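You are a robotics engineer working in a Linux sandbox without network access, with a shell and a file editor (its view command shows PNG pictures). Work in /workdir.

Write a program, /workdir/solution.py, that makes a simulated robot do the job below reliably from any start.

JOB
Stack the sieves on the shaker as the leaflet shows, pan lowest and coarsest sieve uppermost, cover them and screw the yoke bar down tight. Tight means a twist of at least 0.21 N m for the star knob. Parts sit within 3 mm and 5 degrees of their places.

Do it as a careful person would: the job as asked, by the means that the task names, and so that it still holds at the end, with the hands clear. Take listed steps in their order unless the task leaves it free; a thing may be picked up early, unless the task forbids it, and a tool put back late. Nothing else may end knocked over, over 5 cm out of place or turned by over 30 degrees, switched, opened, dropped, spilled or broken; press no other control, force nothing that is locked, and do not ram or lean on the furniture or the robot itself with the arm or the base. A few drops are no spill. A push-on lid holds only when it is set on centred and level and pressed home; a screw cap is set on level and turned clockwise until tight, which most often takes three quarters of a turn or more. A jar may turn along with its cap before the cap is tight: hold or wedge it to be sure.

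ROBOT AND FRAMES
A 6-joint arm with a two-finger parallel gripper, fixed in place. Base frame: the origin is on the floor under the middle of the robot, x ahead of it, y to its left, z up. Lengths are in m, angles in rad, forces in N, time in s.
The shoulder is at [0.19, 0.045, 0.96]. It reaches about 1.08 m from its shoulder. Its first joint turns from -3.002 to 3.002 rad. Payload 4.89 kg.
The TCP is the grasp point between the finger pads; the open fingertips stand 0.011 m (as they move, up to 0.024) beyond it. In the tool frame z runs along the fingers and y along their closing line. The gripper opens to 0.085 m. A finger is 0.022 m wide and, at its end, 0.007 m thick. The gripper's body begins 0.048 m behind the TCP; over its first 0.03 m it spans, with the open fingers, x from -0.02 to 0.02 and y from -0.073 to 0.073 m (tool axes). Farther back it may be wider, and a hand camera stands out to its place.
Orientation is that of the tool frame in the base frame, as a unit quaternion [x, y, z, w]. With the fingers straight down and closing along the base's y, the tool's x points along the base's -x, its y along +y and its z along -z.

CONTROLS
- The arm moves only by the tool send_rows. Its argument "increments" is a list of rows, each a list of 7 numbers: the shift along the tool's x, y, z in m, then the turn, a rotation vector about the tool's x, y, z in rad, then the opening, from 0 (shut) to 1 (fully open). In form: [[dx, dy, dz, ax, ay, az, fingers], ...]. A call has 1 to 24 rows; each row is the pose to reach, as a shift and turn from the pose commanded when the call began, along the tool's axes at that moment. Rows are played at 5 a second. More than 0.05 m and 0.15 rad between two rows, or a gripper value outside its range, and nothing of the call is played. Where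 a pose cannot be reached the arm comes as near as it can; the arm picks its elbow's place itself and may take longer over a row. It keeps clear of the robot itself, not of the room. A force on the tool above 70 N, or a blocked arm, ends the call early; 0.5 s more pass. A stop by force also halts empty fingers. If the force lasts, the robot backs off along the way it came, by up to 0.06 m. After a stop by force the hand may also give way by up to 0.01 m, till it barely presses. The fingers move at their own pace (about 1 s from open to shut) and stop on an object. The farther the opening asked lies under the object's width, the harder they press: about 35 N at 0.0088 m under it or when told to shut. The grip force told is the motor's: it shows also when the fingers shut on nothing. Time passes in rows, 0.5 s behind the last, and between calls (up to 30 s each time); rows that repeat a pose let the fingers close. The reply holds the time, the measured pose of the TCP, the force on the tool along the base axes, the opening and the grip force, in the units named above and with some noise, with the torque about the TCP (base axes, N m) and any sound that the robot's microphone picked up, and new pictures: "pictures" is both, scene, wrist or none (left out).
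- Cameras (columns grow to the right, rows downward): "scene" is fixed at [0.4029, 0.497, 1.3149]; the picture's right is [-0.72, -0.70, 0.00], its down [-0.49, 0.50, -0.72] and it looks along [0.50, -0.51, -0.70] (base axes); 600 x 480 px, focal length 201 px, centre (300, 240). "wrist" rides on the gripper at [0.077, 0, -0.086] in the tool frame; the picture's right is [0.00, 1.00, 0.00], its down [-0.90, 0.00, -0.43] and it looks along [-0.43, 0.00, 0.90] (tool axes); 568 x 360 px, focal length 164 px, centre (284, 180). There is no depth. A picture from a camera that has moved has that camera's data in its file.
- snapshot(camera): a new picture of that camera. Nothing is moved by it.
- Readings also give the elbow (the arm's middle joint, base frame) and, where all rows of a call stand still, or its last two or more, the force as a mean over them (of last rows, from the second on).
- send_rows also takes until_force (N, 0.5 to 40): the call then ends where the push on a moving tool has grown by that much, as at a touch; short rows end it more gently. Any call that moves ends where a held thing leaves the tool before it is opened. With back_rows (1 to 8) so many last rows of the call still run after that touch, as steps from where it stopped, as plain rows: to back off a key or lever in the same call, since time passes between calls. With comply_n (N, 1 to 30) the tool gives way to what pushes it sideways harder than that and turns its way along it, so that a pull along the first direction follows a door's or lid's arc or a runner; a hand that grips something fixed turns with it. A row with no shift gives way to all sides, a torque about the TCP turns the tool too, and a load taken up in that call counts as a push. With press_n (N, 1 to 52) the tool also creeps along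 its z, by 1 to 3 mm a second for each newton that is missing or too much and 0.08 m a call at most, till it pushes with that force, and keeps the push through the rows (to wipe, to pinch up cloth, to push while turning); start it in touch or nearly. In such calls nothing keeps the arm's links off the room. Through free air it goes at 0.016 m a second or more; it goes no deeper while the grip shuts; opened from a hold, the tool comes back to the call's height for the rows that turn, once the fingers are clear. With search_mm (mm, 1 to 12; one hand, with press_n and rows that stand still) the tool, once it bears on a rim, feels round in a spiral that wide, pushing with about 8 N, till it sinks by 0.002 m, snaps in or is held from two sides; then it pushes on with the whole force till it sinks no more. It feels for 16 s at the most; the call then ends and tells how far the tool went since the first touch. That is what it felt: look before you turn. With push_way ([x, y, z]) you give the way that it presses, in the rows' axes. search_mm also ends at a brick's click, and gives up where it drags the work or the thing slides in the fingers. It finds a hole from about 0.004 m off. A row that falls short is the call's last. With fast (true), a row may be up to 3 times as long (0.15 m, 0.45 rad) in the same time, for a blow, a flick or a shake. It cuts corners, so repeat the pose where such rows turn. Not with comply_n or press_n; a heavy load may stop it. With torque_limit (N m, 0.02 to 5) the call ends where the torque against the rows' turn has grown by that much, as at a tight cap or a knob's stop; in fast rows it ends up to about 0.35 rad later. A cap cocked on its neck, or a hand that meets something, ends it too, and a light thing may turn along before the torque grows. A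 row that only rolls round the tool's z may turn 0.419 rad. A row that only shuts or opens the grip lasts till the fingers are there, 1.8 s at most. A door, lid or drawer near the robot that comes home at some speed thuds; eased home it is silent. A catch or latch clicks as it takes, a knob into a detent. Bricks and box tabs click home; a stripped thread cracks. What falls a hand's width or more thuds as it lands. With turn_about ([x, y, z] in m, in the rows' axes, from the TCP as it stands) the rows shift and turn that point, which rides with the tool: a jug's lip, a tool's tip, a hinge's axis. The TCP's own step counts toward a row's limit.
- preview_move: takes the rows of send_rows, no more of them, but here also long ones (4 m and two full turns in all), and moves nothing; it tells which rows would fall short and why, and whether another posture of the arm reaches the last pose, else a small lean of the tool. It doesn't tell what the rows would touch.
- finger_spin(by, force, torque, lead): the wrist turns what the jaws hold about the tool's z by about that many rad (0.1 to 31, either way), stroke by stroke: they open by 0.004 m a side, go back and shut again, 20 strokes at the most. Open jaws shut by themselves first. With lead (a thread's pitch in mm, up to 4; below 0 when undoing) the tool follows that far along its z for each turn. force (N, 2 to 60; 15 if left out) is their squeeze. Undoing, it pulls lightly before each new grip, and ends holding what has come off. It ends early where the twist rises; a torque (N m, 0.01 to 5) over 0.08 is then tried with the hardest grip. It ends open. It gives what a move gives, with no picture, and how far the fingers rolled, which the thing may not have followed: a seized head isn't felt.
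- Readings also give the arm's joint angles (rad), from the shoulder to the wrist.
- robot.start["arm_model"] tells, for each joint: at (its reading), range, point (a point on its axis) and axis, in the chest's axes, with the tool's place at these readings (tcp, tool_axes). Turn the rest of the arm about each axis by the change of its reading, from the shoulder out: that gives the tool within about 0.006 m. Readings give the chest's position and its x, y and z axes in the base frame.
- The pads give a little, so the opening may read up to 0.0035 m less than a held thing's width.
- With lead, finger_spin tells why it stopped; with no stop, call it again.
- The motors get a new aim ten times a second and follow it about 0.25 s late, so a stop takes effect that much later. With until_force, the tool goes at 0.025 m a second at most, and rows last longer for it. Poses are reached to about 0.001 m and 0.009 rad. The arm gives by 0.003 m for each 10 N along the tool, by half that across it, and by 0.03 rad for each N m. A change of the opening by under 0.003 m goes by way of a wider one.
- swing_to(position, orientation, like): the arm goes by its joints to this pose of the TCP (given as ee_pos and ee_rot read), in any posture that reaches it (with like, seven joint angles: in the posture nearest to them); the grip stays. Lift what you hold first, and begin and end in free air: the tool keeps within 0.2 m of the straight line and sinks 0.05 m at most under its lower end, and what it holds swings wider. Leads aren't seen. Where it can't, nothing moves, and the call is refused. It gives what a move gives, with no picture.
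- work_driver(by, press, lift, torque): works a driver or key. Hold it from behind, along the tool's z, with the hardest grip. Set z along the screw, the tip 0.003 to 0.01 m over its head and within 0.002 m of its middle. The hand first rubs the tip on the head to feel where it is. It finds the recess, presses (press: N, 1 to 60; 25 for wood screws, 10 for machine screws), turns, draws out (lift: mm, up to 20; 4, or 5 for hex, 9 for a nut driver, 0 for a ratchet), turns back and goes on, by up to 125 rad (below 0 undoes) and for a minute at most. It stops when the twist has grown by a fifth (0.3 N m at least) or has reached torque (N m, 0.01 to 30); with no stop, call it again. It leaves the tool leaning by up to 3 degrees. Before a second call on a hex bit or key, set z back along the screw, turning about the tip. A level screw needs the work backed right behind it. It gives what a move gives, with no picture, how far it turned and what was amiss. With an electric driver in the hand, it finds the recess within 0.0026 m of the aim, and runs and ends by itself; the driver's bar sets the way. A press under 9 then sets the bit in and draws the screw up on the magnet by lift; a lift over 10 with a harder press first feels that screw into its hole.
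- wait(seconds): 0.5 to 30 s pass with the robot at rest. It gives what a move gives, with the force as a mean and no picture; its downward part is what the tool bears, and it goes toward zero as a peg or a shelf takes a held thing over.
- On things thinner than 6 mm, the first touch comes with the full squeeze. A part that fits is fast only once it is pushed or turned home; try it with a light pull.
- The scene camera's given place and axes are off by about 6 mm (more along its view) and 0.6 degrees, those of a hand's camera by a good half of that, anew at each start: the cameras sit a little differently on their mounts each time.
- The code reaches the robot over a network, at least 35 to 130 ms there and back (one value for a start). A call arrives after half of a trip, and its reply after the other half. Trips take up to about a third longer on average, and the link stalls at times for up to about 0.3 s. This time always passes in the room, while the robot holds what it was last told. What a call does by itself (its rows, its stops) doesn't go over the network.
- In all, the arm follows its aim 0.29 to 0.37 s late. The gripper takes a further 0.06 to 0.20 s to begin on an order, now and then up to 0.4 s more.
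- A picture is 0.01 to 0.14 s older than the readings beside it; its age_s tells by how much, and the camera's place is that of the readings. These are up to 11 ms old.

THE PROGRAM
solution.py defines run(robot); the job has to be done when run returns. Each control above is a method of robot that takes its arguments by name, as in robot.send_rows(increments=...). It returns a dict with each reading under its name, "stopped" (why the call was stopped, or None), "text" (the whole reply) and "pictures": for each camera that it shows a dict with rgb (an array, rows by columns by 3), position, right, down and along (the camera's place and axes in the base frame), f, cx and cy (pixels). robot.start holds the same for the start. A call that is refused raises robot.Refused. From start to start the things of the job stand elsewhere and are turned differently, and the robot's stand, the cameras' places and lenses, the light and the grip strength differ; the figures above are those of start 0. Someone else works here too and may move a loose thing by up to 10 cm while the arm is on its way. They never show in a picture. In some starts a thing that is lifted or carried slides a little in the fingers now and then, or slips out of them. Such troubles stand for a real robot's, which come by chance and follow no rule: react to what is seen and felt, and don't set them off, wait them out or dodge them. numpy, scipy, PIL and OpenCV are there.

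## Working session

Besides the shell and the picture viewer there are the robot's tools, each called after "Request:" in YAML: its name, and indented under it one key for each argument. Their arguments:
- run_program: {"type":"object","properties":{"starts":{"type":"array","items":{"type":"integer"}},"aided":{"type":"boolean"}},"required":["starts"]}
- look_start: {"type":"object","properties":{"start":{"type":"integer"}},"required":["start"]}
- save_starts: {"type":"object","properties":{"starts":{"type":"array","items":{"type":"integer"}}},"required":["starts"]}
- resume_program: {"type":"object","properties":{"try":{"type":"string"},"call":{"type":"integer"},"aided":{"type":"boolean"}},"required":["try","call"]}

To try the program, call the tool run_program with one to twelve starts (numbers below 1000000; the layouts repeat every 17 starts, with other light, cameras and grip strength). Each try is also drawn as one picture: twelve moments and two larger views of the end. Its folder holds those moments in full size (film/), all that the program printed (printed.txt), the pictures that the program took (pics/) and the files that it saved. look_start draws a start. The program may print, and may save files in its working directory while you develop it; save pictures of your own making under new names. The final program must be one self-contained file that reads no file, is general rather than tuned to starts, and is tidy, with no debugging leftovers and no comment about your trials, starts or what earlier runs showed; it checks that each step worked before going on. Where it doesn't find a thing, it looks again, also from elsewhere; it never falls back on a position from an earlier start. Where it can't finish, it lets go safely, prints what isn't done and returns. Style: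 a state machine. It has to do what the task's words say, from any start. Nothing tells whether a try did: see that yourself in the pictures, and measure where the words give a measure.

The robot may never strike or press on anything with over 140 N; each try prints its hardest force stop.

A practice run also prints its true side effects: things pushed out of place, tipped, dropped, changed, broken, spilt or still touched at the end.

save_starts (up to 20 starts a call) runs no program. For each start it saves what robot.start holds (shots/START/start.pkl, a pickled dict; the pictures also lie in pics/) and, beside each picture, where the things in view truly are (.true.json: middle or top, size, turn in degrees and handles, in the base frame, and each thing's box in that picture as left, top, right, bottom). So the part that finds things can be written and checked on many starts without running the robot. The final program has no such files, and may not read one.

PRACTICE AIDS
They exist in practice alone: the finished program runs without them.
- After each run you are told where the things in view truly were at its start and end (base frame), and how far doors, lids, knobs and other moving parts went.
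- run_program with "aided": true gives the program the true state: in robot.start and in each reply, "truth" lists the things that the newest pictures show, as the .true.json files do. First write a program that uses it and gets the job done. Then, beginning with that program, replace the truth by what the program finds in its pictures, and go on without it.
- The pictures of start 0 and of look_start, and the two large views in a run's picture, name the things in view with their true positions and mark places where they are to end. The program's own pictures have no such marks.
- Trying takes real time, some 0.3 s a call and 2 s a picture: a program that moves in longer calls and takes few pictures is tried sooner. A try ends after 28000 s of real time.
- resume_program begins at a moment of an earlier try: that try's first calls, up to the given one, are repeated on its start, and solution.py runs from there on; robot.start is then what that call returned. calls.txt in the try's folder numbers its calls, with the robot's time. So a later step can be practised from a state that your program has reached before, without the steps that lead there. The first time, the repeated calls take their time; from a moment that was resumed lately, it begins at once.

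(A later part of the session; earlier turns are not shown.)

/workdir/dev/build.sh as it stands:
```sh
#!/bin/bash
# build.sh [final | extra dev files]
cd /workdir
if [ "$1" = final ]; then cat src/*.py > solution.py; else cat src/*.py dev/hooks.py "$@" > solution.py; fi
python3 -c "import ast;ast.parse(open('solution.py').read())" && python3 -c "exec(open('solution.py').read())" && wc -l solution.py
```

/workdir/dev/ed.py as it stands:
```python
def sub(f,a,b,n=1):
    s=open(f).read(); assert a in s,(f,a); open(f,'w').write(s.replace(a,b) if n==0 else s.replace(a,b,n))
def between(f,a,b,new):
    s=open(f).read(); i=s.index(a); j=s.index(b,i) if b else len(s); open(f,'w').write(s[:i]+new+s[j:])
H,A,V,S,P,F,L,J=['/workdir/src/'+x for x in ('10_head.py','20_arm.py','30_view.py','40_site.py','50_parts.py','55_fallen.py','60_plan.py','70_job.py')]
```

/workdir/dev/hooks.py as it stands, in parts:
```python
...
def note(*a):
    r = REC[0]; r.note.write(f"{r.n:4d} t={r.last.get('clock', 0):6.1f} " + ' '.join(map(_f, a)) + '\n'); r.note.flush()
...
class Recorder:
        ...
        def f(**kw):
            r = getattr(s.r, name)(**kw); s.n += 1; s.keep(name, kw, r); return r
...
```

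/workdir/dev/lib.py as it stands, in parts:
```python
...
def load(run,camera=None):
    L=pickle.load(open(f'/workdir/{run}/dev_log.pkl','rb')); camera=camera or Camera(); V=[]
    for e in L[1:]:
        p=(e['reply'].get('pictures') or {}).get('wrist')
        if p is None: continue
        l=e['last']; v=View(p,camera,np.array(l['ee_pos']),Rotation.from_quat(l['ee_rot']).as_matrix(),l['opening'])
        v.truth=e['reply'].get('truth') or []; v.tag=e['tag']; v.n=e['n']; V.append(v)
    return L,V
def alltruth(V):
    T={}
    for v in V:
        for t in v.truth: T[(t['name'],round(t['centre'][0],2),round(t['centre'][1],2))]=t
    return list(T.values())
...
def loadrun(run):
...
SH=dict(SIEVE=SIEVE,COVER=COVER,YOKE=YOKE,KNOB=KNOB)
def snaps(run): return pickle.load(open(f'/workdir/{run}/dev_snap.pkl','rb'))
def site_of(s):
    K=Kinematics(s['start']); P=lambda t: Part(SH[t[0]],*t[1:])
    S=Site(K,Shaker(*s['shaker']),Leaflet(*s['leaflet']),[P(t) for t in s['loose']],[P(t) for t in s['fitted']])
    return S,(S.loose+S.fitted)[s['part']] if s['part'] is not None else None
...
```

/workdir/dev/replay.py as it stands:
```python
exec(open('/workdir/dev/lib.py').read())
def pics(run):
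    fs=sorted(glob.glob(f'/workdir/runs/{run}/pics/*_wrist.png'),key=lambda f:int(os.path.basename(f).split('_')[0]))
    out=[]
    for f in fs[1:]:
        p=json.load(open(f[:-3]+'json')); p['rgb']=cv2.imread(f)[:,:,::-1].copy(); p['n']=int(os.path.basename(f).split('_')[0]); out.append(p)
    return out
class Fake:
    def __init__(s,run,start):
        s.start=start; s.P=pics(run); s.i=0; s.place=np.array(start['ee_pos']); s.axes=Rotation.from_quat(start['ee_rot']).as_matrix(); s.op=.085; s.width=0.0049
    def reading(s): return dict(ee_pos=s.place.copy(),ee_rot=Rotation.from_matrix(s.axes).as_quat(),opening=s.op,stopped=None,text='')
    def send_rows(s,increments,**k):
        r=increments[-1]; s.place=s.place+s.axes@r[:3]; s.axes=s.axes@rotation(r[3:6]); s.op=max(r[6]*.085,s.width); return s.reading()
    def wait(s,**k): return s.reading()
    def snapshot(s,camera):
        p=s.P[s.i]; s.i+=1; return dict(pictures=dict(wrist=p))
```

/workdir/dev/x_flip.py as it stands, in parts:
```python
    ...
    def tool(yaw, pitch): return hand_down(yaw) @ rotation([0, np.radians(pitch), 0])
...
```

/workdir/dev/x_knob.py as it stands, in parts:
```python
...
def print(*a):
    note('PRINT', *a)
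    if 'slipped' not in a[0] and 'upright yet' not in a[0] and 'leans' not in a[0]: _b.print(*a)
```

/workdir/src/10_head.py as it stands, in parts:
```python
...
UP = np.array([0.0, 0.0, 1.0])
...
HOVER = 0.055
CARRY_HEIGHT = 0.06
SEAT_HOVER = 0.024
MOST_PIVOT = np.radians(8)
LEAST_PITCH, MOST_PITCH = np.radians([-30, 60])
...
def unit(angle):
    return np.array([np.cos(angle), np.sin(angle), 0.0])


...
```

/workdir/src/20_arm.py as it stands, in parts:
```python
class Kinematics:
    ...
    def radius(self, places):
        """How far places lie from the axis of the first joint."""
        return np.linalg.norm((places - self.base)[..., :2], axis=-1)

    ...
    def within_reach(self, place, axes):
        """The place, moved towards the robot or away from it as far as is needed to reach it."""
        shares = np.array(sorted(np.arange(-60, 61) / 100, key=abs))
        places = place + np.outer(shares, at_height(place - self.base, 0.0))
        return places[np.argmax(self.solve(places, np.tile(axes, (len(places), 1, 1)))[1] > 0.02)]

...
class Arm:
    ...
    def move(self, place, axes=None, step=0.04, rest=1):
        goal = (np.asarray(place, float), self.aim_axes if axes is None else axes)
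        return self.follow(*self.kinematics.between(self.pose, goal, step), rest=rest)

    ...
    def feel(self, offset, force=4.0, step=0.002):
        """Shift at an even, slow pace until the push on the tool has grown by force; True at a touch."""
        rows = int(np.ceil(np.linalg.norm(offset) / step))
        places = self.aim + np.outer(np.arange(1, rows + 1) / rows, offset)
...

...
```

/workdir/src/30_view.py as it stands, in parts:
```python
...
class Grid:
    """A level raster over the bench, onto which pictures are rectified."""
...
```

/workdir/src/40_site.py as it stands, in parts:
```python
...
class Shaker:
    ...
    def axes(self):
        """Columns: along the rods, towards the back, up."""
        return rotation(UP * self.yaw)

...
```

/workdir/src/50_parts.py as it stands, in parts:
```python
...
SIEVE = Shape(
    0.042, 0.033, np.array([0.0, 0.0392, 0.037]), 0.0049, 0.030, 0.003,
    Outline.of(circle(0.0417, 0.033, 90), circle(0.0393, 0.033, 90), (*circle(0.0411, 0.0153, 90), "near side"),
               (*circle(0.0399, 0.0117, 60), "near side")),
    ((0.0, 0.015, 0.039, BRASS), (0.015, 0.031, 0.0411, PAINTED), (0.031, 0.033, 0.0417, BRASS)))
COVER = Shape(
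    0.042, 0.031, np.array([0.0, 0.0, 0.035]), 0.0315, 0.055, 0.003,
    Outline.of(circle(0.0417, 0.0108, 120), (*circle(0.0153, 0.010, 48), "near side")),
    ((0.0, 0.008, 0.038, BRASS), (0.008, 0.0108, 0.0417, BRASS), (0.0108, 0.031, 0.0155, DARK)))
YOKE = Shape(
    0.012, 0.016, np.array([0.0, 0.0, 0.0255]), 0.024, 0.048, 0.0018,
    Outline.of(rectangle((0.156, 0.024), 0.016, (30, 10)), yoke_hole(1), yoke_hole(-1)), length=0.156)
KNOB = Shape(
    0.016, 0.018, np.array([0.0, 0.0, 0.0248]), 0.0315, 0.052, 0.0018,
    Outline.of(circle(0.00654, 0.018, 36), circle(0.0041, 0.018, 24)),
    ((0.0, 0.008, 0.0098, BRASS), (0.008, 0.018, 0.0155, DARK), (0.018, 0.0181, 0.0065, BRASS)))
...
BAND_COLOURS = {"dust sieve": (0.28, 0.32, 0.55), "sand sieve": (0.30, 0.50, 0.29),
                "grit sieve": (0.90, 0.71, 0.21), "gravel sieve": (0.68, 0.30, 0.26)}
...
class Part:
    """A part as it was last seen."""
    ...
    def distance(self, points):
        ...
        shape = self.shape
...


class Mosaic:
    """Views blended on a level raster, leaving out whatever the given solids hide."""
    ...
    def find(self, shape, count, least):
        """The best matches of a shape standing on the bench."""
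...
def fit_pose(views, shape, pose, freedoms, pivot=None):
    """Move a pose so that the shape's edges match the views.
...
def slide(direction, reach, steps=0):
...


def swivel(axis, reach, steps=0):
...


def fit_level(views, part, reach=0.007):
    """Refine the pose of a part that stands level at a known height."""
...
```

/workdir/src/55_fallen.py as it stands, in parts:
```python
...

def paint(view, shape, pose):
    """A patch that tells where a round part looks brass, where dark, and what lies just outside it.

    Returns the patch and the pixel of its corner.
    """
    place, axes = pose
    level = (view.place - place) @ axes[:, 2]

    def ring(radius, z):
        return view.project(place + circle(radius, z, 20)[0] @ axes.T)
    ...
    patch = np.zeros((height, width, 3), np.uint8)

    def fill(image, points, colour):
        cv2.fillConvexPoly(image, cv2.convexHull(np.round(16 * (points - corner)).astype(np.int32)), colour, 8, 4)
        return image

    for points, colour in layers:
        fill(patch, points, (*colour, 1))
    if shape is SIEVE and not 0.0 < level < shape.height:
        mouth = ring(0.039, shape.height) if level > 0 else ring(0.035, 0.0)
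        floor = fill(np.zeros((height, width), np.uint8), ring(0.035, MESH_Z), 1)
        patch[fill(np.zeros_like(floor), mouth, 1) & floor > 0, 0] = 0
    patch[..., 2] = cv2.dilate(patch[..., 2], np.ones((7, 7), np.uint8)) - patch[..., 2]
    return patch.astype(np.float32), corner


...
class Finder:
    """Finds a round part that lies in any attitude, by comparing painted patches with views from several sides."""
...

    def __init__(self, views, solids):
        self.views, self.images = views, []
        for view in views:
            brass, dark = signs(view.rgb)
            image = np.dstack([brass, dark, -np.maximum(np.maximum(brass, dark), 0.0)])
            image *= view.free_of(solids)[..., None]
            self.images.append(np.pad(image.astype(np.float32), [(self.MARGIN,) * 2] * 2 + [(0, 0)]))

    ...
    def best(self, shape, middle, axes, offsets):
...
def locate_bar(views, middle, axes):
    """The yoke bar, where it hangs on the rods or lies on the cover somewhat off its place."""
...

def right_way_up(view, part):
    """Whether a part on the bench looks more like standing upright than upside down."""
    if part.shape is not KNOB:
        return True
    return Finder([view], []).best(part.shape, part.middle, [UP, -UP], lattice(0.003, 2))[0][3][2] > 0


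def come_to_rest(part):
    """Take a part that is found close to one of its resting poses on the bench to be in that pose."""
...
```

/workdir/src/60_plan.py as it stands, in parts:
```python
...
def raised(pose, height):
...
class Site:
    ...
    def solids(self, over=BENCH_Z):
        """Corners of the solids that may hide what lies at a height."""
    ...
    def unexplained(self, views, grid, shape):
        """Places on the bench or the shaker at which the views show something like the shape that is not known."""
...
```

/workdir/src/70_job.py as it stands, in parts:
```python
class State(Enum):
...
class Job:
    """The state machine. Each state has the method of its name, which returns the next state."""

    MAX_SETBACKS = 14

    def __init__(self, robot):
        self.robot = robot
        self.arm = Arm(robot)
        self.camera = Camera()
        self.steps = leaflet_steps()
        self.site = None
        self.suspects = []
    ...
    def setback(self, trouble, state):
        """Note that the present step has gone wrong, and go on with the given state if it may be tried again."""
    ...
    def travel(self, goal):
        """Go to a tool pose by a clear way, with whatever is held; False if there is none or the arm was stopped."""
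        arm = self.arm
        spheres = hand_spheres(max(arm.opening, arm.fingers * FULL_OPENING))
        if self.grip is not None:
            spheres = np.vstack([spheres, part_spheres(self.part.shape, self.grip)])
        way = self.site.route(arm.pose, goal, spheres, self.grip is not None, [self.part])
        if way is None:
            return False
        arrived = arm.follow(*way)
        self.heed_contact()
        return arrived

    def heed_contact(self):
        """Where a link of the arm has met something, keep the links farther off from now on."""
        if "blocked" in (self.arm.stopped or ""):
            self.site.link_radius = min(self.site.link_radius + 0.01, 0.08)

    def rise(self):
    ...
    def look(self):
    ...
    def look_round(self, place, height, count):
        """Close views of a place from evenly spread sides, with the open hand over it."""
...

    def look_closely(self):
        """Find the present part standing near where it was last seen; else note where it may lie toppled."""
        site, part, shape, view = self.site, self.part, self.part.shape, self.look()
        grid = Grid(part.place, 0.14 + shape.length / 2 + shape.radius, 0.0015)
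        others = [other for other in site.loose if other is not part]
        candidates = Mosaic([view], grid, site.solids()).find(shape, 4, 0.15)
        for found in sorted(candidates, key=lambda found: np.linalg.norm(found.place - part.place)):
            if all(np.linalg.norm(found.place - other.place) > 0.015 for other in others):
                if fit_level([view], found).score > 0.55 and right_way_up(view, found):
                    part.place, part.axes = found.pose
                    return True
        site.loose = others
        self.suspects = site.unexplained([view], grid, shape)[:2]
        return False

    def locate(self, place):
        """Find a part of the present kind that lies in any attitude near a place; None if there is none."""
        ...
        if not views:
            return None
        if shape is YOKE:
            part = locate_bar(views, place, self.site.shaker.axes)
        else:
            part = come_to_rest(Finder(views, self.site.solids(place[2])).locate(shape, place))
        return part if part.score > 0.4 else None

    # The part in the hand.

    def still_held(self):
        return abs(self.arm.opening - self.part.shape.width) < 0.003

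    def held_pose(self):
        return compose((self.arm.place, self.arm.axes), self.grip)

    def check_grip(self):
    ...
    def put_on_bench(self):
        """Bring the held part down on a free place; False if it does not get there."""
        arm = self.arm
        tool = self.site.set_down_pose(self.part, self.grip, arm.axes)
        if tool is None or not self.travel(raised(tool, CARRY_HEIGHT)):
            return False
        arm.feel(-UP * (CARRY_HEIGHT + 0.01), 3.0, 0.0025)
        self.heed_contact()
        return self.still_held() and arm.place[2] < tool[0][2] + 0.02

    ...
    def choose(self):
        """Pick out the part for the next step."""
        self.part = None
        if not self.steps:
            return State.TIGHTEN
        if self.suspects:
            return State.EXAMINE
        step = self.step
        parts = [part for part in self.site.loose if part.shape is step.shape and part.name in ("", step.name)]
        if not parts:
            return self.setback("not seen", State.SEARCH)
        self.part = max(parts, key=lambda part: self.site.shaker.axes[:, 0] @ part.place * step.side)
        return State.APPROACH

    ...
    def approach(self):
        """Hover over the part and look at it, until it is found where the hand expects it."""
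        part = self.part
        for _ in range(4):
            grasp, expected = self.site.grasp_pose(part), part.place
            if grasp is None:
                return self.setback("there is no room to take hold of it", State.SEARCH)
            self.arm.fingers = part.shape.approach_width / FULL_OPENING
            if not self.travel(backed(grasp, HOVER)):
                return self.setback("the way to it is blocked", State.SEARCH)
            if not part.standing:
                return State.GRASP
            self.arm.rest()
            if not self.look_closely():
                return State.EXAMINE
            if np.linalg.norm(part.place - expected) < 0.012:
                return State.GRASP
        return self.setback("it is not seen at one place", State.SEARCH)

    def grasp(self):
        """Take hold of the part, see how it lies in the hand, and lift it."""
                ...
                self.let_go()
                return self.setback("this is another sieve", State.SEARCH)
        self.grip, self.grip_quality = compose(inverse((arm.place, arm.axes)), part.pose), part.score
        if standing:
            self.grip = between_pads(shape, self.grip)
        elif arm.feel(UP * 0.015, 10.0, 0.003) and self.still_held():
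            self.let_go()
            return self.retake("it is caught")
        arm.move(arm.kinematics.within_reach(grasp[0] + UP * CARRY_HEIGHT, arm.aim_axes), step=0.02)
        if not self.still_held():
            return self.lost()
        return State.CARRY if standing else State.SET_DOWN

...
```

```bash
cd /workdir && grep -h -B0 "locate from" runs/02[0-8]_*/dev_log.txt runs/031*/dev_log.txt | grep -v -E "truth (star|yoke)" | cut -c1-210 | tail -40; cat > dev/r121b.py <<'EOF'
exec(open('/workdir/dev/replay.py').read())
VS,site,part=pickle.load(open('/tmp/r121.pkl','rb'))
V=VS[-3:]
for m in ([0.7706,-0.2906,0.7565],part.middle,[.817,-.3,.7565]):
    p=Finder(V,site.solids()).locate(SIEVE,np.array(m)); print(p.middle,p.axes[:,2],p.score)
    t=time.time(); fr=[slide(a,.004,2) for a in np.eye(3)]+[swivel(a,.1,2) for a in p.axes.T[:2]]
    q,s=fit_pose(V,SIEVE,p.pose,fr,p.middle); print('   edges',q[0],q[1][:,2],s,time.time()-t)
EOF
python3 dev/r121b.py; cat dev/x_drop.py
```

```text
 926 t=2237.2     locate from [0.5013 0.2183 0.8030] score 0.022 middle [0.5085 0.2120 0.7895] axis [0.2882 -0.4316 0.8548] truth catch pan d=[-0.0205 0.0370 -0.0130] tilt 0
 936 t=2261.1     locate from [0.5813 0.1803 0.8030] score 0.129 middle [0.5771 0.1861 0.8145] axis [-0.3369 -0.1372 0.9315] truth catch pan d=[0.0481 0.0111 0.0120] tilt 0
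 947 t=2288.5     locate from [0.6153 0.2043 0.7490] score 0.167 middle [0.6063 0.2085 0.7526] axis [0.7253 0.6884 -0.0042] truth catch pan d=[0.0773 0.0335 -0.0499] tilt 0
--
 979 t=2367.5     locate from [0.5573 0.1343 0.8030] score 0.006 middle [0.5615 0.1493 0.7928] axis [0.9640 -0.1773 -0.1982] truth catch pan d=[0.0325 -0.0257 -0.0097] tilt 0
 990 t=2394.5     locate from [0.4953 0.2143 0.8030] score 0.110 middle [0.5150 0.2258 0.8100] axis [0.3409 -0.4564 0.8219] truth catch pan d=[-0.0140 0.0508 0.0075] tilt 0
1000 t=2416.6     locate from [0.5773 0.0763 0.7490] score 0.000 middle [0.5597 0.0898 0.7689] axis [-0.7038 0.7103 0.0132] truth catch pan d=[0.0307 -0.0852 -0.0336] tilt 0
--
1033 t=2498.9     locate from [0.5573 0.1343 0.8030] score 0.000 middle [0.5399 0.1553 0.8251] axis [-0.5620 0.8264 0.0347] truth dust sieve d=[0.0109 -0.0207 -0.0024] tilt 0
1044 t=2526.1     locate from [0.4953 0.2143 0.8030] score 0.127 middle [0.5210 0.2280 0.8040] axis [-0.4146 0.7886 0.4542] truth catch pan d=[-0.0080 0.0530 0.0015] tilt 0
1056 t=2554.9     locate from [0.4233 0.2163 0.7490] score 0.028 middle [0.4431 0.2287 0.7489] axis [0.1537 -0.3021 0.9408] truth catch pan d=[-0.0859 0.0537 -0.0537] tilt 0
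--
1088 t=2634.2     locate from [0.5253 0.2283 0.8030] score 0.127 middle [0.5445 0.2157 0.7838] axis [-0.4991 -0.3895 0.7741] truth catch pan d=[0.0155 0.0407 -0.0187] tilt 0
1098 t=2658.8     locate from [0.5813 0.1803 0.8030] score 0.080 middle [0.5693 0.1707 0.7910] axis [-0.2943 0.4599 0.8378] truth catch pan d=[0.0403 -0.0043 -0.0115] tilt 0
1108 t=2682.4     locate from [0.4753 0.2683 0.7490] score 0.014 middle [0.4789 0.2629 0.7496] axis [0.2743 -0.3507 0.8954] truth catch pan d=[-0.0501 0.0879 -0.0529] tilt 0
--
1142 t=2761.4     locate from [0.5633 0.1383 0.8030] score 0.035 middle [0.5689 0.1501 0.7948] axis [-0.5292 0.3291 0.7821] truth catch pan d=[0.0399 -0.0249 -0.0077] tilt 0
1152 t=2785.8     locate from [0.4953 0.2143 0.8030] score 0.063 middle [0.5194 0.2207 0.8196] axis [0.0622 -0.5494 0.8332] truth dust sieve d=[-0.0096 0.0447 -0.0079] tilt 0
1164 t=2815.3     locate from [0.4193 0.2143 0.7490] score 0.000 middle [0.4391 0.1942 0.7628] axis [-0.6275 0.7763 0.0601] truth catch pan d=[-0.0899 0.0192 -0.0397] tilt 0
--
--
--
 283 t= 615.1     locate from [0.4592 0.1945 0.7490] score 0.024 middle [0.4799 0.1864 0.7503] axis [-0.1498 0.2364 -0.9600] truth catch pan d=[-0.0841 0.0464 -0.0522] tilt 0
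 294 t= 638.6     locate from [0.5012 0.2365 0.7490] score 0.013 middle [0.5158 0.2234 0.7507] axis [-0.7783 -0.3243 0.5376] truth catch pan d=[-0.0482 0.0834 -0.0518] tilt 0
--
--
--
--
--
--
--
--
--
--
--
--
--
--
--
--
[ 0.7981 -0.3048  0.7755] [-0.2536 -0.6184  0.7439] 0.5526533392912858
   edges [ 0.8029 -0.2903  0.7589] [-0.2717 -0.6521  0.7078] 0.32300163132137033 0.24160504341125488
[ 0.7973 -0.3048  0.7749] [-0.191  -0.6143  0.7656] 0.5542818127103576
   edges [ 0.8004 -0.2896  0.7574] [-0.2067 -0.6565  0.7255] 0.35108153078202997 0.24973344802856445
[ 0.7977 -0.3051  0.7762] [-0.4113 -0.5702  0.7111] 0.5461289778371696
   edges [ 0.8039 -0.2907  0.7605] [-0.3832 -0.6228  0.6821] 0.32440944881889766 0.277756929397583
# dev only: practice drops late in the carry
import random as _random
_rng = _random.Random(_time.time()); _dropped = set(); P_DROP = 0.4
_travel = Job.travel
def _travel2(self, goal):
    key = len(self.steps)
    if TAG[0] != 'carry' or key in _dropped: return _travel(self, goal)
    _dropped.add(key)
    if _rng.random() > P_DROP: return _travel(self, goal)
    arm = self.arm
    spheres = np.vstack([hand_spheres(max(arm.opening, arm.fingers * FULL_OPENING)), part_spheres(self.part.shape, self.grip)])
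    way = self.site.route(arm.pose, goal, spheres, True, [self.part])
    if way is None: return False
    k = max(1, len(way[0]) - _rng.randint(0, 11))
    if not arm.follow(way[0][:k], way[1][:k]) and not self.still_held(): return False
    at = self.held_pose()[0]
    print('PRACTICE DROP', self.step.name, 'at', np.round((at - self.site.shaker.centre) @ self.site.shaker.axes - UP * BENCH_Z, 3))
    arm.set_opening(self.part.shape.approach_width); arm.shift(UP * 0.02); arm.set_opening(0.0)
    return False
Job.travel = _travel2
```

```bash
cd /workdir && python3 - <<'EOF'
exec(open('/workdir/dev/ed.py').read())
sub(F,'def paint(view, shape, pose):','def paint(view, shape, pose, meshed):')
sub(F,"    if shape is SIEVE and not 0.0 < level < shape.height:","    if meshed and not 0.0 < level < shape.height:")
sub(F,'''    def __init__(self, views, solids):
        self.views, self.images = views, []''','''    def __init__(self, views, solids, meshed=False):
        self.views, self.meshed, self.images = views, meshed, []''')
sub(F,"paint(view, shape, pose)\n            corners","paint(view, shape, pose, self.meshed)\n            corners")
EOF
python3 dev/r121b.py
cat > dev/t9.py <<'EOF'
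exec(open('/workdir/dev/lib.py').read())
# all examine triples of sieves/covers in the logs, with truth
out=[]
for run in sorted(glob.glob('/workdir/runs/0[12]*_*')+glob.glob('/workdir/runs/03*_*')):
    if not os.path.exists(run+'/dev_snap.pkl'): continue
    txt=open(run+'/dev_log.txt').read()
    if not any(f'== examine {n}' in txt for n in ('pan','dust','sand','grit','gravel','cover')): continue
    L,V,sh,lf=loadrun(run[9:]); SN=snaps(run[9:])
    for a,b in zip(SN,SN[1:]):
        if a['state']!='examine' or a['steps']<4 or not a['suspects']: continue
        vs=[v for v in V if a['n']<v.n<=b['n']][:3]
        if len(vs)<3: continue
        name=vs[0].state['step']; T=[t for t in alltruth(vs) if name.split()[0] in t['name']]
        if not T or np.linalg.norm(np.array(T[0]['centre'])-a['suspects'][0])>.08: continue
        out.append((run[14:],name,vs,site_of(a)[0],a['suspects'][0],T[0]))
        print(run[14:],a['n'],name,np.array(T[0]['centre'])-a['suspects'][0],T[0]['tilt'],T[0]['centre'][2])
pickle.dump(out,open('/tmp/exam.pkl','wb'))
EOF
python3 dev/t9.py 2>&1 | tail -40
```

```text
[ 0.7962 -0.3048  0.7565] [ 0.     -0.06    0.9982] 0.8225680179110144
   edges [ 0.7961 -0.3054  0.7399] [0.0026 0.0039 1.    ] 0.7653429602888087 0.31734633445739746
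[ 0.7962 -0.3048  0.756 ] [ 0.     -0.04    0.9992] 0.8228787107154577
   edges [ 0.7962 -0.3054  0.74  ] [0.0022 0.0043 1.    ] 0.761384335154827 0.24813222885131836
[ 0.7955 -0.3054  0.7552] [ 0.0283 -0.0317  0.9991] 0.8208425429737968
   edges [ 0.796  -0.3053  0.7399] [0.007  0.0026 1.    ] 0.7686567164179104 0.2171320915222168
022_start0 45 pan [-0.0189  0.0065  0.0005] 0 0.757
022_start5 150 cover [ 0.0019  0.0231 -0.0005] 0 0.755
025_start27 105 sand sieve [-0.0009  0.0014  0.0065] 14 0.867
025_start27 121 sand sieve [-0.0009 -0.0006  0.0018] 14 0.867
025_start3 147 sand sieve [ 0.0184 -0.0131  0.0085] 168 0.765
025_start3 184 sand sieve [ 0.0184 -0.0151  0.0085] 168 0.765
025_start3 227 sand sieve [ 0.0174 -0.0136  0.0085] 168 0.765
025_start3 270 sand sieve [ 0.0113 -0.0538  0.0085] 168 0.765
025_start3 319 sand sieve [ 0.0184 -0.0146  0.0085] 168 0.765
025_start3 356 sand sieve [ 0.0184 -0.0136  0.0085] 168 0.765
025_start3 393 sand sieve [ 0.0079 -0.0476  0.0085] 168 0.765
025_start3 443 sand sieve [ 0.0179 -0.0116  0.0085] 168 0.765
025_start3 480 sand sieve [ 0.0184 -0.0116  0.0085] 168 0.765
025_start3 517 sand sieve [ 0.0184 -0.0121  0.0085] 168 0.765
025_start34 165 cover [-0.0017 -0.0014  0.0045] 20 0.939
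025_start5 95 pan [ 0.0057 -0.0033 -0.0005] 180 0.756
025_start5 109 pan [-0.0004  0.0037 -0.0213] 180 0.756
025_start5 124 pan [-0.0016  0.0012 -0.0224] 180 0.756
025_start5 138 pan [-0.0025  0.0012 -0.0224] 180 0.756
025_start5 166 pan [-0.0007  0.0026 -0.0224] 180 0.756
025_start5 194 pan [-0.0039  0.0095 -0.023 ] 180 0.756
025_start5 209 pan [-0.0023  0.0034 -0.0221] 180 0.756
025_start5 223 pan [-0.0008  0.0016 -0.0221] 180 0.756
025_start5 239 pan [ 0.0033  0.0001 -0.0228] 180 0.756
025_start5 260 pan [ 0.003  -0.0009 -0.0228] 180 0.756
025_start6 96 sand sieve [0.0006 0.0003 0.0045] 17 0.865
026_start10 89 dust sieve [-0.0008 -0.0002  0.0045] 23 0.84
026_start11 79 dust sieve [-0.0018 -0.001   0.0045] 30 0.84
026_start12 49 pan [ 0.0055 -0.0221  0.0385] 11 0.795
026_start9 77 dust sieve [-0.0012 -0.0008  0.0035] 18 0.839
027_start44 34 pan [-0.033   0.0018  0.0005] 0 0.757
027_start44 208 cover [ 0.002   0.0063 -0.0005] 0 0.755
027_start46 147 cover [ 0.0008  0.0058 -0.0005] 0 0.755
027_start53 53 dust sieve [ 0.0182 -0.0216  0.0005] 0 0.757
```

```bash
cd /workdir && cat > dev/t10.py <<'EOF'
exec(open('/workdir/dev/lib.py').read())
from multiprocessing import Pool
C=pickle.load(open('/tmp/exam.pkl','rb'))
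def one(i):
    run,name,V,site,place,T=C[i]; shape=COVER if name=='cover' else SIEVE
    for p in site.loose+site.fitted: p.shape=[s for s in SH.values() if s.height==p.shape.height and s.radius==p.shape.radius][0]
    t=np.array(T['centre']); f=lambda p:'d=%4.1f tilt %3.0f s=%.2f'%(1e3*np.linalg.norm(p.middle-t),np.degrees(p.tilt),p.score)
    s=f'{run:12s} {name:11s} true {T["tilt"]:3d} | '
    p=Finder(V,site.solids(place[2]),name in BAND_COLOURS).locate(shape,place); s+='finder '+f(p)
    fr=[slide(a,.004,2) for a in np.eye(3)]+[swivel(a,.1,2) for a in p.axes.T[:2]]
    q,sc=fit_pose(V,shape,p.pose,fr,p.middle); s+=' | edges '+f(Part(shape,*q,sc))
    c=Mosaic(V,Grid(place,.14+shape.radius,.0015),site.solids()).find(shape,4,.15)
    c=[fit_level(V,x) for x in c if all(np.linalg.norm(x.place-o.place)>.015 for o in site.loose)]
    s+=' | stand '+' ; '.join(f(x) for x in c[:2])
    return s
with Pool(4) as P:
    for s in P.map(one,range(len(C))): print(s)
EOF
python3 dev/t10.py
```

```text
022_start0   pan         true   0 | finder d= 0.8 tilt   0 s=0.89 | edges d= 1.4 tilt   0 s=0.76 | stand d= 0.7 tilt   0 s=0.77
022_start5   cover       true   0 | finder d= 0.8 tilt   1 s=0.81 | edges d= 1.5 tilt   1 s=0.94 | stand d= 0.8 tilt   0 s=0.90
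025_start27  sand sieve  true  14 | finder d= 2.1 tilt  17 s=0.72 | edges d= 2.4 tilt  15 s=0.49 | stand 
025_start27  sand sieve  true  14 | finder d= 2.1 tilt  15 s=0.73 | edges d= 4.0 tilt  13 s=0.51 | stand 
025_start3   sand sieve  true 168 | finder d= 1.3 tilt 167 s=0.51 | edges d= 7.4 tilt 171 s=0.50 | stand d= 9.4 tilt   0 s=0.42
025_start3   sand sieve  true 168 | finder d= 1.4 tilt 166 s=0.54 | edges d= 2.9 tilt 164 s=0.47 | stand d= 9.4 tilt   0 s=0.42
025_start3   sand sieve  true 168 | finder d= 1.2 tilt 168 s=0.53 | edges d= 7.2 tilt 171 s=0.49 | stand d= 9.6 tilt   0 s=0.45
025_start3   sand sieve  true 168 | finder d=107.4 tilt  72 s=0.00 | edges d=110.5 tilt  67 s=0.24 | stand d= 8.8 tilt   0 s=0.45
025_start3   sand sieve  true 168 | finder d= 1.9 tilt 165 s=0.52 | edges d= 2.9 tilt 163 s=0.45 | stand d= 9.6 tilt   0 s=0.43
025_start3   sand sieve  true 168 | finder d= 1.5 tilt 168 s=0.49 | edges d= 6.2 tilt 169 s=0.49 | stand d= 9.6 tilt   0 s=0.39
025_start3   sand sieve  true 168 | finder d=111.6 tilt  56 s=0.00 | edges d=111.6 tilt  59 s=0.20 | stand d= 8.8 tilt   0 s=0.49
025_start3   sand sieve  true 168 | finder d= 2.2 tilt 165 s=0.51 | edges d= 2.9 tilt 165 s=0.47 | stand d= 9.5 tilt   0 s=0.41
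025_start3   sand sieve  true 168 | finder d= 0.5 tilt 167 s=0.52 | edges d= 5.0 tilt 169 s=0.48 | stand d= 9.3 tilt   0 s=0.41
025_start3   sand sieve  true 168 | finder d= 1.9 tilt 168 s=0.53 | edges d= 5.4 tilt 167 s=0.48 | stand d= 9.6 tilt   0 s=0.38
025_start34  cover       true  20 | finder d= 1.3 tilt  14 s=0.80 | edges d= 0.7 tilt  19 s=0.84 | stand 
025_start5   pan         true 180 | finder d= 2.3 tilt   0 s=0.83 | edges d= 6.9 tilt   2 s=0.50 | stand d= 3.3 tilt   0 s=0.30
025_start5   pan         true 180 | finder d= 2.5 tilt   0 s=0.85 | edges d= 8.3 tilt   5 s=0.44 | stand d= 3.3 tilt   0 s=0.30
025_start5   pan         true 180 | finder d= 2.2 tilt   0 s=0.83 | edges d= 6.8 tilt   4 s=0.48 | stand d= 1.4 tilt   0 s=0.34
025_start5   pan         true 180 | finder d= 2.4 tilt   0 s=0.82 | edges d= 7.3 tilt   1 s=0.47 | stand d= 1.1 tilt   0 s=0.36
025_start5   pan         true 180 | finder d= 2.6 tilt   0 s=0.83 | edges d= 7.1 tilt   4 s=0.42 | stand d= 1.0 tilt   0 s=0.36
025_start5   pan         true 180 | finder d= 2.8 tilt   0 s=0.82 | edges d= 6.9 tilt   5 s=0.45 | stand d= 3.5 tilt   0 s=0.32
025_start5   pan         true 180 | finder d= 2.7 tilt   0 s=0.83 | edges d= 7.0 tilt   5 s=0.49 | stand d= 3.0 tilt   0 s=0.28
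025_start5   pan         true 180 | finder d= 2.4 tilt   0 s=0.83 | edges d= 6.5 tilt   2 s=0.49 | stand d= 1.9 tilt   0 s=0.32
025_start5   pan         true 180 | finder d= 2.2 tilt   0 s=0.84 | edges d= 6.8 tilt   5 s=0.46 | stand d= 2.2 tilt   0 s=0.33
025_start5   pan         true 180 | finder d= 2.3 tilt   0 s=0.83 | edges d= 6.4 tilt   2 s=0.44 | stand d= 2.3 tilt   0 s=0.32
025_start6   sand sieve  true  17 | finder d= 1.3 tilt  19 s=0.81 | edges d= 0.5 tilt  18 s=0.69 | stand 
026_start10  dust sieve  true  23 | finder d= 4.6 tilt  26 s=0.71 | edges d= 1.0 tilt  23 s=0.59 | stand 
026_start11  dust sieve  true  30 | finder d= 3.9 tilt  30 s=0.67 | edges d= 1.5 tilt  27 s=0.62 | stand 
026_start12  pan         true  11 | finder d= 1.8 tilt   8 s=0.73 | edges d= 1.4 tilt  10 s=0.91 | stand d=209.8 tilt   0 s=0.31 ; d=227.2 tilt   0 s=0.30
026_start9   dust sieve  true  18 | finder d= 3.8 tilt  21 s=0.69 | edges d= 1.9 tilt  19 s=0.62 | stand 
027_start44  pan         true   0 | finder d= 3.6 tilt   0 s=0.55 | edges d= 3.7 tilt   1 s=0.56 | stand d= 0.8 tilt   0 s=0.72
027_start44  cover       true   0 | finder d= 1.0 tilt   2 s=0.73 | edges d= 1.2 tilt   1 s=1.00 | stand d= 1.2 tilt   0 s=0.99
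027_start46  cover       true   0 | finder d= 1.3 tilt   2 s=0.84 | edges d= 1.3 tilt   1 s=1.00 | stand d= 0.7 tilt   0 s=0.95
027_start53  dust sieve  true   0 | finder d= 0.8 tilt   2 s=0.81 | edges d= 0.8 tilt   1 s=0.77 | stand d= 0.6 tilt   0 s=0.80
```

```bash
cd /workdir && python3 - <<'EOF'
exec(open('/workdir/dev/ed.py').read())
s=open(J).read()
a=s.index('    def look_closely(self):'); b=s.index('    # The part in the hand.')
s=s[:a]+'''    def grid_round(self, place):
        """A raster over the places that a part of the present kind may have been moved to."""
        shape = self.step.shape
        return Grid(place, 0.14 + shape.length / 2 + shape.radius, 0.0015)

    def standing_near(self, views, place):
        """The nearest part of the present kind that stands on the bench and is not another known one, or None."""
        others = [other for other in self.site.loose if other is not self.part]
        candidates = Mosaic(views, self.grid_round(place), self.site.solids()).find(self.step.shape, 4, 0.15)
        for found in sorted(candidates, key=lambda found: np.linalg.norm(found.place - place)):
            if all(np.linalg.norm(found.place - other.place) > 0.015 for other in others):
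                if fit_level(views, found).score > 0.55 and right_way_up(views, found):
                    return found
        return None

    def look_closely(self):
        """Find the present part standing near where it was last seen; else note where it may be."""
        part, views = self.part, [self.look()]
        found = self.standing_near(views, part.place)
        if found:
            part.place, part.axes = found.pose
        else:
            self.site.loose.remove(part)
            self.suspects = self.site.unexplained(views, self.grid_round(part.place), part.shape)[:2]
        return found is not None

    def locate(self, place):
        """Find a part of the present kind that stands or lies in any attitude near a place; None if there is none."""
        shape = self.step.shape
        views = self.look_round(place, 0.055 + 1.2 * shape.radius, 3)
        part = self.standing_near(views, place) if views else None
        if part or not views:
            return part
        if shape is YOKE:
            part = locate_bar(views, place, self.site.shaker.axes)
        else:
            finder = Finder(views, self.site.solids(place[2]), meshed=self.step.name in BAND_COLOURS)
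            part = come_to_rest(finder.locate(shape, place))
        return part if part.score > 0.4 else None

'''+s[b:]
open(J,'w').write(s)
sub(F,'''def right_way_up(view, part):''','''def right_way_up(views, part):''')
sub(F,'Finder([view], []).best(','Finder(views, []).best(')
sub(J,'''            if not self.look_closely():
                return State.EXAMINE''','''            if not self.look_closely():
                return self.setback("it is not seen standing there", State.EXAMINE)''')
sub(J,'MAX_SETBACKS = 14','MAX_SETBACKS = 18')
sub(J,'''        if self.suspects:
            return State.EXAMINE
        step = self.step
        parts = [part for part in self.site.loose if part.shape is step.shape and part.name in ("", step.name)]
        if not parts:''','''        step = self.step
        parts = [part for part in self.site.loose if part.shape is step.shape and part.name in ("", step.name)]
        if self.suspects and not (parts and len(step.examined) > 3):
            return State.EXAMINE
        if not parts:''')
sub(J,'''        """Where a link of the arm has met something, keep the links farther off from now on."""
        if "blocked" in (self.arm.stopped or ""):
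            self.site.link_radius = min(self.site.link_radius + 0.01, 0.08)
''','''        """Whether a link of the arm has met something; if so, the links are kept farther off from now on."""
        blocked = "blocked" in (self.arm.stopped or "")
        if blocked:
            self.site.link_radius = min(self.site.link_radius + 0.01, 0.08)
        return blocked
''')
sub(J,'''        """Bring the held part down on a free place; False if it does not get there."""''','''        """Bring the held part down on a free place until it bears; False if it does not get there."""''')
sub(J,'''        self.heed_contact()
        return self.still_held() and arm.place[2] < tool[0][2] + 0.02''','''        return not self.heed_contact() and self.still_held()''')
EOF
grep -n -A16 "    def set_down(self)" src/70_job.py; grep -h "blocked" runs/*/dev_log.txt | cut -c1-260 | sort | uniq | head -8;  grep -h "does not get to the bench" runs/*/dev_log.txt | wc -l
```

```text
448:    def set_down(self):
449-        """Put the part on the bench, as upright as the grip allows, to take it again with a better grip."""
450-        part = self.part
451-        if not self.put_on_bench():
452-            return self.setback("it does not get to the bench", State.SET_DOWN) if self.still_held() else self.lost()
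453-        part.place, part.axes = self.held_pose()
454-        self.let_go()
455-        if part.tilt > 0.3:
456-            self.doubt()
457-            return self.setback("it is not upright yet", State.EXAMINE)
458-        part.stand_under(*part.pose)
459-        return State.APPROACH
460-
461-    def carry(self):
462-        """Bring the part over its place."""
463-        tool = self.plan_seat()
464-        if tool is None:
    return self.setback("the way to it is blocked", State.SEARCH)
  95 t= 213.5 PRINT dust sieve: the way to it is blocked
 118 t= 279.0 PRINT dust sieve: the way to it is blocked
 141 t= 341.5 PRINT dust sieve: the way to it is blocked
 164 t= 405.6 PRINT dust sieve: the way to it is blocked
 178 t= 387.6     send_rows {'until_force': 6.0} stopped: stopped in row 10: the arm was blocked (forearm on something outside); the commanded pose is now the measured one sound: None [0.5259 0.3928 0.7855] 0.052 [0.4, 0.4, 0.4] [0.02, 0.02, -0.02] 
 184 t= 395.8     send_rows {'until_force': 6.0} stopped: stopped in row 10: the arm was blocked (forearm on something outside); the commanded pose is now the measured one sound: None [0.5246 0.3933 0.7861] 0.052 [-0.1, 0.0, -0.2] [-0.03, -0.03, -0.03] 
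 187 t= 468.2 PRINT dust sieve: the way to it is blocked
0
```

```bash
cd /workdir && python3 - <<'EOF'
exec(open('/workdir/dev/ed.py').read())
sub(H,'CARRY_HEIGHT = 0.06\n','CARRY_HEIGHT = 0.06\nTURNING_HEIGHT = 0.03\n')
sub(J,'''        if tool is None or not self.travel(raised(tool, CARRY_HEIGHT)):
            return False
        arm.feel(-UP * (CARRY_HEIGHT + 0.01), 3.0, 0.0025)
''','''        if tool is None:
            return False
        height = np.clip(arm.aim[2] - tool[0][2], TURNING_HEIGHT, CARRY_HEIGHT)
        if not self.travel(raised(tool, height)):
            return False
        arm.feel(-UP * (height + 0.01), 3.0, 0.0025)
''')
sub(J,'''        arm.move(arm.kinematics.within_reach(grasp[0] + UP * CARRY_HEIGHT, arm.aim_axes), step=0.02)
''','''        may_roll = shape is KNOB and not standing and self.site.distance(part.middle, [part]) > 0.06
        lifted = grasp[0] + UP * (TURNING_HEIGHT if may_roll else CARRY_HEIGHT)
        arm.move(arm.kinematics.within_reach(lifted, arm.aim_axes), step=0.02)
''')
EOF
cat > dev/x_move.py <<'EOF'
# dev only: the believed place of each part is put off, as if it had been moved
import random as _random
_rng = _random.Random(_time.time()); _moved = set()
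_choose = Job.choose
def _choose2(self):
    r = _choose(self); p = self.part
    if r is State.APPROACH and len(self.steps) not in _moved and p.standing:
        _moved.add(len(self.steps))
        for _ in range(300):
            d = _rng.uniform(0.04, 0.10) * unit(_rng.uniform(0, 6.283)); q = replace(p, place=p.place + d)
            across, back, _z = (q.place - self.site.shaker.centre) @ self.site.shaker.axes
            if self.site.distance(q.place + UP * 0.01, [p]) > max(p.shape.radius, p.shape.length / 2) + 0.02 and back > -0.15 and self.arm.kinematics.radius(q.place) < 0.93:
                p.place = q.place; note('PRACTICE MOVE', d); break
    return r
Job.choose = _choose2
EOF
dev/build.sh dev/x_move.py; awk 'length>120' src/*.py
```

```text
2037 solution.py
```

Request:
run_program:
  starts: [56,57,58,59,60,61,62,63]
  aided: true

```text
start 56: the program ran to its end; ended at 919 s after 284 calls; force stops 0; side effects: none; picture: runs/032_start56/film.png
truly, at the start (base frame, m): catch pan middle [0.566, -0.085, 0.757], turned 139.0 degrees; dust sieve middle [0.219, 0.315, 0.757], turned -146.0 degrees; sand sieve middle [0.718, 0.103, 0.757], turned 54.0 degrees; grit sieve middle [0.353, 0.114, 0.757], turned 5.0 degrees; gravel sieve middle [0.456, -0.003, 0.757], turned 52.0 degrees; sieve cover middle [0.338, 0.442, 0.755], turned -32.0 degrees; yoke bar middle [0.796, -0.093, 0.748], turned -72.0 degrees; star knob middle [0.526, 0.346, 0.749], turned 76.0 degrees; star knob middle [0.472, 0.457, 0.749], turned -124.0 degrees
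truly, at the end (base frame, m): catch pan middle [0.529, 0.175, 0.81], turned -79.0 degrees; dust sieve middle [0.529, 0.175, 0.835], turned -74.0 degrees; sand sieve middle [0.529, 0.175, 0.86], turned -116.0 degrees; grit sieve middle [0.529, 0.175, 0.885], turned -56.0 degrees; gravel sieve middle [0.529, 0.175, 0.91], turned 19.0 degrees; sieve cover middle [0.529, 0.175, 0.934], turned -92.0 degrees; yoke bar middle [0.528, 0.175, 0.958], turned -45.0 degrees; star knob middle [0.573, 0.132, 0.975], turned 106.0 degrees; star knob middle [0.485, 0.219, 0.975], turned -152.0 degrees; leaflet middle [0.804, 0.377, 0.873], turned -33.0 degrees
pan: it slipped out of the fingers
cover: it is not seen standing there
star knob: the hand leans too much to fit it

start 57: the program ran to its end; ended at 872 s after 256 calls; force stops 0; side effects: none; picture: runs/032_start57/film.png
truly, at the start (base frame, m): catch pan middle [0.802, -0.16, 0.757], turned 93.0 degrees; dust sieve middle [0.381, 0.296, 0.757], turned -27.0 degrees; sand sieve middle [0.738, -0.027, 0.757], turned 59.0 degrees; grit sieve middle [0.219, 0.341, 0.757], turned -24.0 degrees; gravel sieve middle [0.509, -0.04, 0.757], turned 75.0 degrees; sieve cover middle [0.321, 0.519, 0.755], turned -47.0 degrees; yoke bar middle [0.866, 0.032, 0.748], turned -37.0 degrees; star knob middle [0.266, 0.186, 0.749], turned 10.0 degrees; star knob middle [0.359, 0.085, 0.749], turned -69.0 degrees
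truly, at the end (base frame, m): catch pan middle [0.564, 0.139, 0.81], turned -127.0 degrees; dust sieve middle [0.564, 0.139, 0.835], turned 66.0 degrees; sand sieve middle [0.564, 0.139, 0.86], turned -159.0 degrees; grit sieve middle [0.564, 0.139, 0.885], turned -134.0 degrees; gravel sieve middle [0.564, 0.14, 0.91], turned 31.0 degrees; sieve cover middle [0.564, 0.14, 0.934], turned -117.0 degrees; yoke bar middle [0.564, 0.139, 0.958], turned -45.0 degrees; star knob middle [0.52, 0.184, 0.975], turned -21.0 degrees; star knob middle [0.608, 0.096, 0.975], turned -91.0 degrees; leaflet middle [0.82, 0.363, 0.873], turned -53.0 degrees

start 58: the program ran to its end; ended at 1111 s after 369 calls; force stops 0; side effects: none; picture: runs/032_start58/film.png
truly, at the start (base frame, m): catch pan middle [0.848, -0.201, 0.757], turned 41.0 degrees; dust sieve middle [0.507, 0.343, 0.757], turned -42.0 degrees; sand sieve middle [0.863, -0.018, 0.757], turned 47.0 degrees; grit sieve middle [0.33, 0.271, 0.757], turned -53.0 degrees; gravel sieve middle [0.744, -0.095, 0.757], turned 100.0 degrees; sieve cover middle [0.469, 0.212, 0.755], turned -54.0 degrees; yoke bar middle [1.0, -0.093, 0.748], turned -142.0 degrees; star knob middle [0.562, 0.148, 0.749], turned 29.0 degrees; star knob middle [0.411, 0.424, 0.749], turned -90.0 degrees
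truly, at the end (base frame, m): catch pan middle [0.706, 0.141, 0.81], turned -177.0 degrees; dust sieve middle [0.706, 0.14, 0.835], turned 49.0 degrees; sand sieve middle [0.706, 0.14, 0.86], turned -142.0 degrees; grit sieve middle [0.706, 0.14, 0.885], turned -143.0 degrees; gravel sieve middle [0.706, 0.141, 0.91], turned 117.0 degrees; sieve cover middle [0.706, 0.141, 0.934], turned -83.0 degrees; yoke bar middle [0.705, 0.139, 0.958], turned 135.0 degrees; star knob middle [0.75, 0.096, 0.975], turned -7.0 degrees; star knob middle [0.662, 0.184, 0.975], turned -146.0 degrees; leaflet middle [0.834, 0.445, 0.873], turned -45.0 degrees
sand sieve: it slipped out of the fingers
gravel sieve: it slipped out of the fingers
gravel sieve: it is not seen standing there
yoke bar: it is not seen standing there
yoke bar: it is not where it was
yoke bar: the hand leans too much to fit it
yoke bar: it slipped out of the fingers
star knob: it is not seen standing there

start 59: the program ran to its end; ended at 967 s after 294 calls; force stops 0; side effects: none; picture: runs/032_start59/film.png
truly, at the start (base frame, m): catch pan middle [0.601, -0.056, 0.757], turned 32.0 degrees; dust sieve middle [0.509, 0.36, 0.757], turned 8.0 degrees; sand sieve middle [0.802, 0.047, 0.757], turned 95.0 degrees; grit sieve middle [0.209, 0.335, 0.757], turned -42.0 degrees; gravel sieve middle [0.951, -0.027, 0.757], turned 22.0 degrees; sieve cover middle [0.334, 0.269, 0.755], turned 116.0 degrees; yoke bar middle [0.805, -0.17, 0.748], turned -61.0 degrees; star knob middle [0.518, 0.026, 0.749], turned -57.0 degrees; star knob middle [0.395, 0.453, 0.749], turned -5.0 degrees
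truly, at the end (base frame, m): catch pan middle [0.565, 0.14, 0.81], turned -164.0 degrees; dust sieve middle [0.565, 0.14, 0.835], turned 100.0 degrees; sand sieve middle [0.564, 0.14, 0.86], turned -145.0 degrees; grit sieve middle [0.565, 0.141, 0.885], turned -150.0 degrees; gravel sieve middle [0.564, 0.141, 0.91], turned -37.0 degrees; sieve cover middle [0.564, 0.141, 0.934], turned 76.0 degrees; yoke bar middle [0.565, 0.14, 0.958], turned -45.0 degrees; star knob middle [0.608, 0.096, 0.975], turned -128.0 degrees; star knob middle [0.52, 0.184, 0.975], turned -61.0 degrees; leaflet middle [0.83, 0.356, 0.873], turned -39.0 degrees
star knob: it is not seen standing there

start 60: the program ran to its end; ended at 1097 s after 356 calls; force stops 0; side effects: none; picture: runs/032_start60/film.png
truly, at the start (base frame, m): catch pan middle [0.574, 0.06, 0.757], turned 34.0 degrees; dust sieve middle [0.482, 0.43, 0.757], turned 60.0 degrees; sand sieve middle [0.764, 0.009, 0.757], turned 96.0 degrees; grit sieve middle [0.369, 0.558, 0.757], turned -111.0 degrees; gravel sieve middle [0.858, -0.117, 0.757], turned -68.0 degrees; sieve cover middle [0.388, 0.284, 0.755], turned -162.0 degrees; yoke bar middle [1.001, 0.045, 0.748], turned -93.0 degrees; star knob middle [0.589, 0.406, 0.749], turned 42.0 degrees; star knob middle [0.281, 0.326, 0.749], turned -152.0 degrees; leaflet middle [0.844, 0.356, 0.873], turned -49.0 degrees
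truly, at the end (base frame, m): catch pan middle [0.6, 0.246, 0.81], turned 127.0 degrees; dust sieve middle [0.6, 0.246, 0.835], turned 125.0 degrees; sand sieve middle [0.599, 0.246, 0.86], turned -168.0 degrees; grit sieve middle [0.599, 0.247, 0.885], turned 140.0 degrees; gravel sieve middle [0.599, 0.246, 0.91], turned -133.0 degrees; sieve cover middle [0.6, 0.246, 0.934], turned 153.0 degrees; yoke bar middle [0.6, 0.247, 0.958], turned -45.0 degrees; star knob middle [0.643, 0.202, 0.975], turned -2.0 degrees; star knob middle [0.556, 0.29, 0.975], turned 161.0 degrees; leaflet middle [0.844, 0.356, 0.873], turned -49.0 degrees
sand sieve: it slipped out of the fingers
sand sieve: it slipped out of the fingers
gravel sieve: it slipped out of the fingers
yoke bar: the hand leans too much to fit it
star knob: it is not seen standing there
star knob: the hand leans too much to fit it

start 61: the program ran to its end; ended at 1023 s after 311 calls; force stops 0; side effects: none; picture: runs/032_start61/film.png
truly, at the start (base frame, m): catch pan middle [1.045, -0.116, 0.757], turned -109.0 degrees; dust sieve middle [0.675, 0.534, 0.757], turned -56.0 degrees; sand sieve middle [0.585, 0.064, 0.757], turned 9.0 degrees; grit sieve middle [0.457, 0.409, 0.757], turned -139.0 degrees; gravel sieve middle [0.768, -0.031, 0.757], turned 70.0 degrees; sieve cover middle [0.503, 0.259, 0.755], turned 91.0 degrees; yoke bar middle [0.943, 0.062, 0.748], turned 147.0 degrees; star knob middle [0.712, 0.368, 0.749], turned -21.0 degrees; star knob middle [0.537, 0.492, 0.749], turned 18.0 degrees
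truly, at the end (base frame, m): catch pan middle [0.741, 0.175, 0.81], turned -18.0 degrees; dust sieve middle [0.741, 0.175, 0.835], turned 5.0 degrees; sand sieve middle [0.741, 0.175, 0.86], turned 130.0 degrees; grit sieve middle [0.741, 0.174, 0.885], turned 120.0 degrees; gravel sieve middle [0.741, 0.174, 0.91], turned 71.0 degrees; sieve cover middle [0.74, 0.173, 0.934], turned 52.0 degrees; yoke bar middle [0.741, 0.175, 0.958], turned 135.0 degrees; star knob middle [0.785, 0.132, 0.975], turned -63.0 degrees; star knob middle [0.697, 0.219, 0.975], turned -28.0 degrees; leaflet middle [0.939, 0.371, 0.873], turned -53.0 degrees
pan: the hand leans too much to fit it
yoke bar: it is not seen standing there
yoke bar: it is not where it was
star knob: it is not seen standing there
star knob: the hand leans too much to fit it

start 62: the program ran to its end; ended at 947 s after 286 calls; force stops 0; side effects: none; picture: runs/032_start62/film.png
truly, at the start (base frame, m): catch pan middle [0.896, -0.214, 0.757], turned 89.0 degrees; dust sieve middle [0.585, 0.404, 0.757], turned 17.0 degrees; sand sieve middle [0.891, 0.147, 0.757], turned 24.0 degrees; grit sieve middle [0.371, 0.403, 0.757], turned -130.0 degrees; gravel sieve middle [0.59, 0.015, 0.757], turned -147.0 degrees; sieve cover middle [0.478, 0.297, 0.755], turned -120.0 degrees; yoke bar middle [0.866, -0.071, 0.748], turned -155.0 degrees; star knob middle [0.79, 0.291, 0.749], turned -160.0 degrees; star knob middle [0.487, 0.533, 0.749], turned -166.0 degrees
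truly, at the end (base frame, m): catch pan middle [0.67, 0.175, 0.81], turned -130.0 degrees; dust sieve middle [0.67, 0.175, 0.835], turned 108.0 degrees; sand sieve middle [0.671, 0.176, 0.86], turned 148.0 degrees; grit sieve middle [0.671, 0.175, 0.885], turned 136.0 degrees; gravel sieve middle [0.671, 0.175, 0.91], turned 162.0 degrees; sieve cover middle [0.671, 0.176, 0.934], turned -160.0 degrees; yoke bar middle [0.669, 0.175, 0.958], turned 135.0 degrees; star knob middle [0.714, 0.132, 0.975], turned -157.0 degrees; star knob middle [0.626, 0.219, 0.975], turned 146.0 degrees; leaflet middle [0.963, 0.341, 0.873], turned -43.0 degrees
star knob: it is not seen standing there
star knob: the hand leans too much to fit it

start 63: the program ran to its end; ended at 1051 s after 342 calls; force stops 0; side effects: none; picture: runs/032_start63/film.png
truly, at the start (base frame, m): catch pan middle [0.849, -0.281, 0.757], turned -156.0 degrees; dust sieve middle [0.572, -0.018, 0.757], turned -74.0 degrees; sand sieve middle [0.872, -0.046, 0.757], turned -75.0 degrees; grit sieve middle [0.434, 0.403, 0.757], turned -30.0 degrees; gravel sieve middle [0.741, -0.154, 0.757], turned 133.0 degrees; sieve cover middle [0.413, 0.2, 0.755], turned 145.0 degrees; yoke bar middle [0.944, -0.176, 0.748], turned 174.0 degrees; star knob middle [0.499, 0.325, 0.749], turned 10.0 degrees; star knob middle [0.642, 0.303, 0.749], turned -175.0 degrees
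truly, at the end (base frame, m): catch pan middle [0.67, 0.105, 0.81], turned -4.0 degrees; dust sieve middle [0.67, 0.105, 0.835], turned 27.0 degrees; sand sieve middle [0.67, 0.105, 0.86], turned 63.0 degrees; grit sieve middle [0.67, 0.104, 0.885], turned -129.0 degrees; gravel sieve middle [0.671, 0.104, 0.91], turned 109.0 degrees; sieve cover middle [0.67, 0.104, 0.934], turned 116.0 degrees; yoke bar middle [0.67, 0.104, 0.958], turned 135.0 degrees; star knob middle [0.626, 0.149, 0.975], turned -31.0 degrees; star knob middle [0.714, 0.061, 0.975], turned 133.0 degrees; leaflet middle [0.965, 0.264, 0.873], turned -40.0 degrees
grit sieve: it is not seen standing there
gravel sieve: it slipped out of the fingers
cover: not seen
star knob: the hand leans too much to fit it
```

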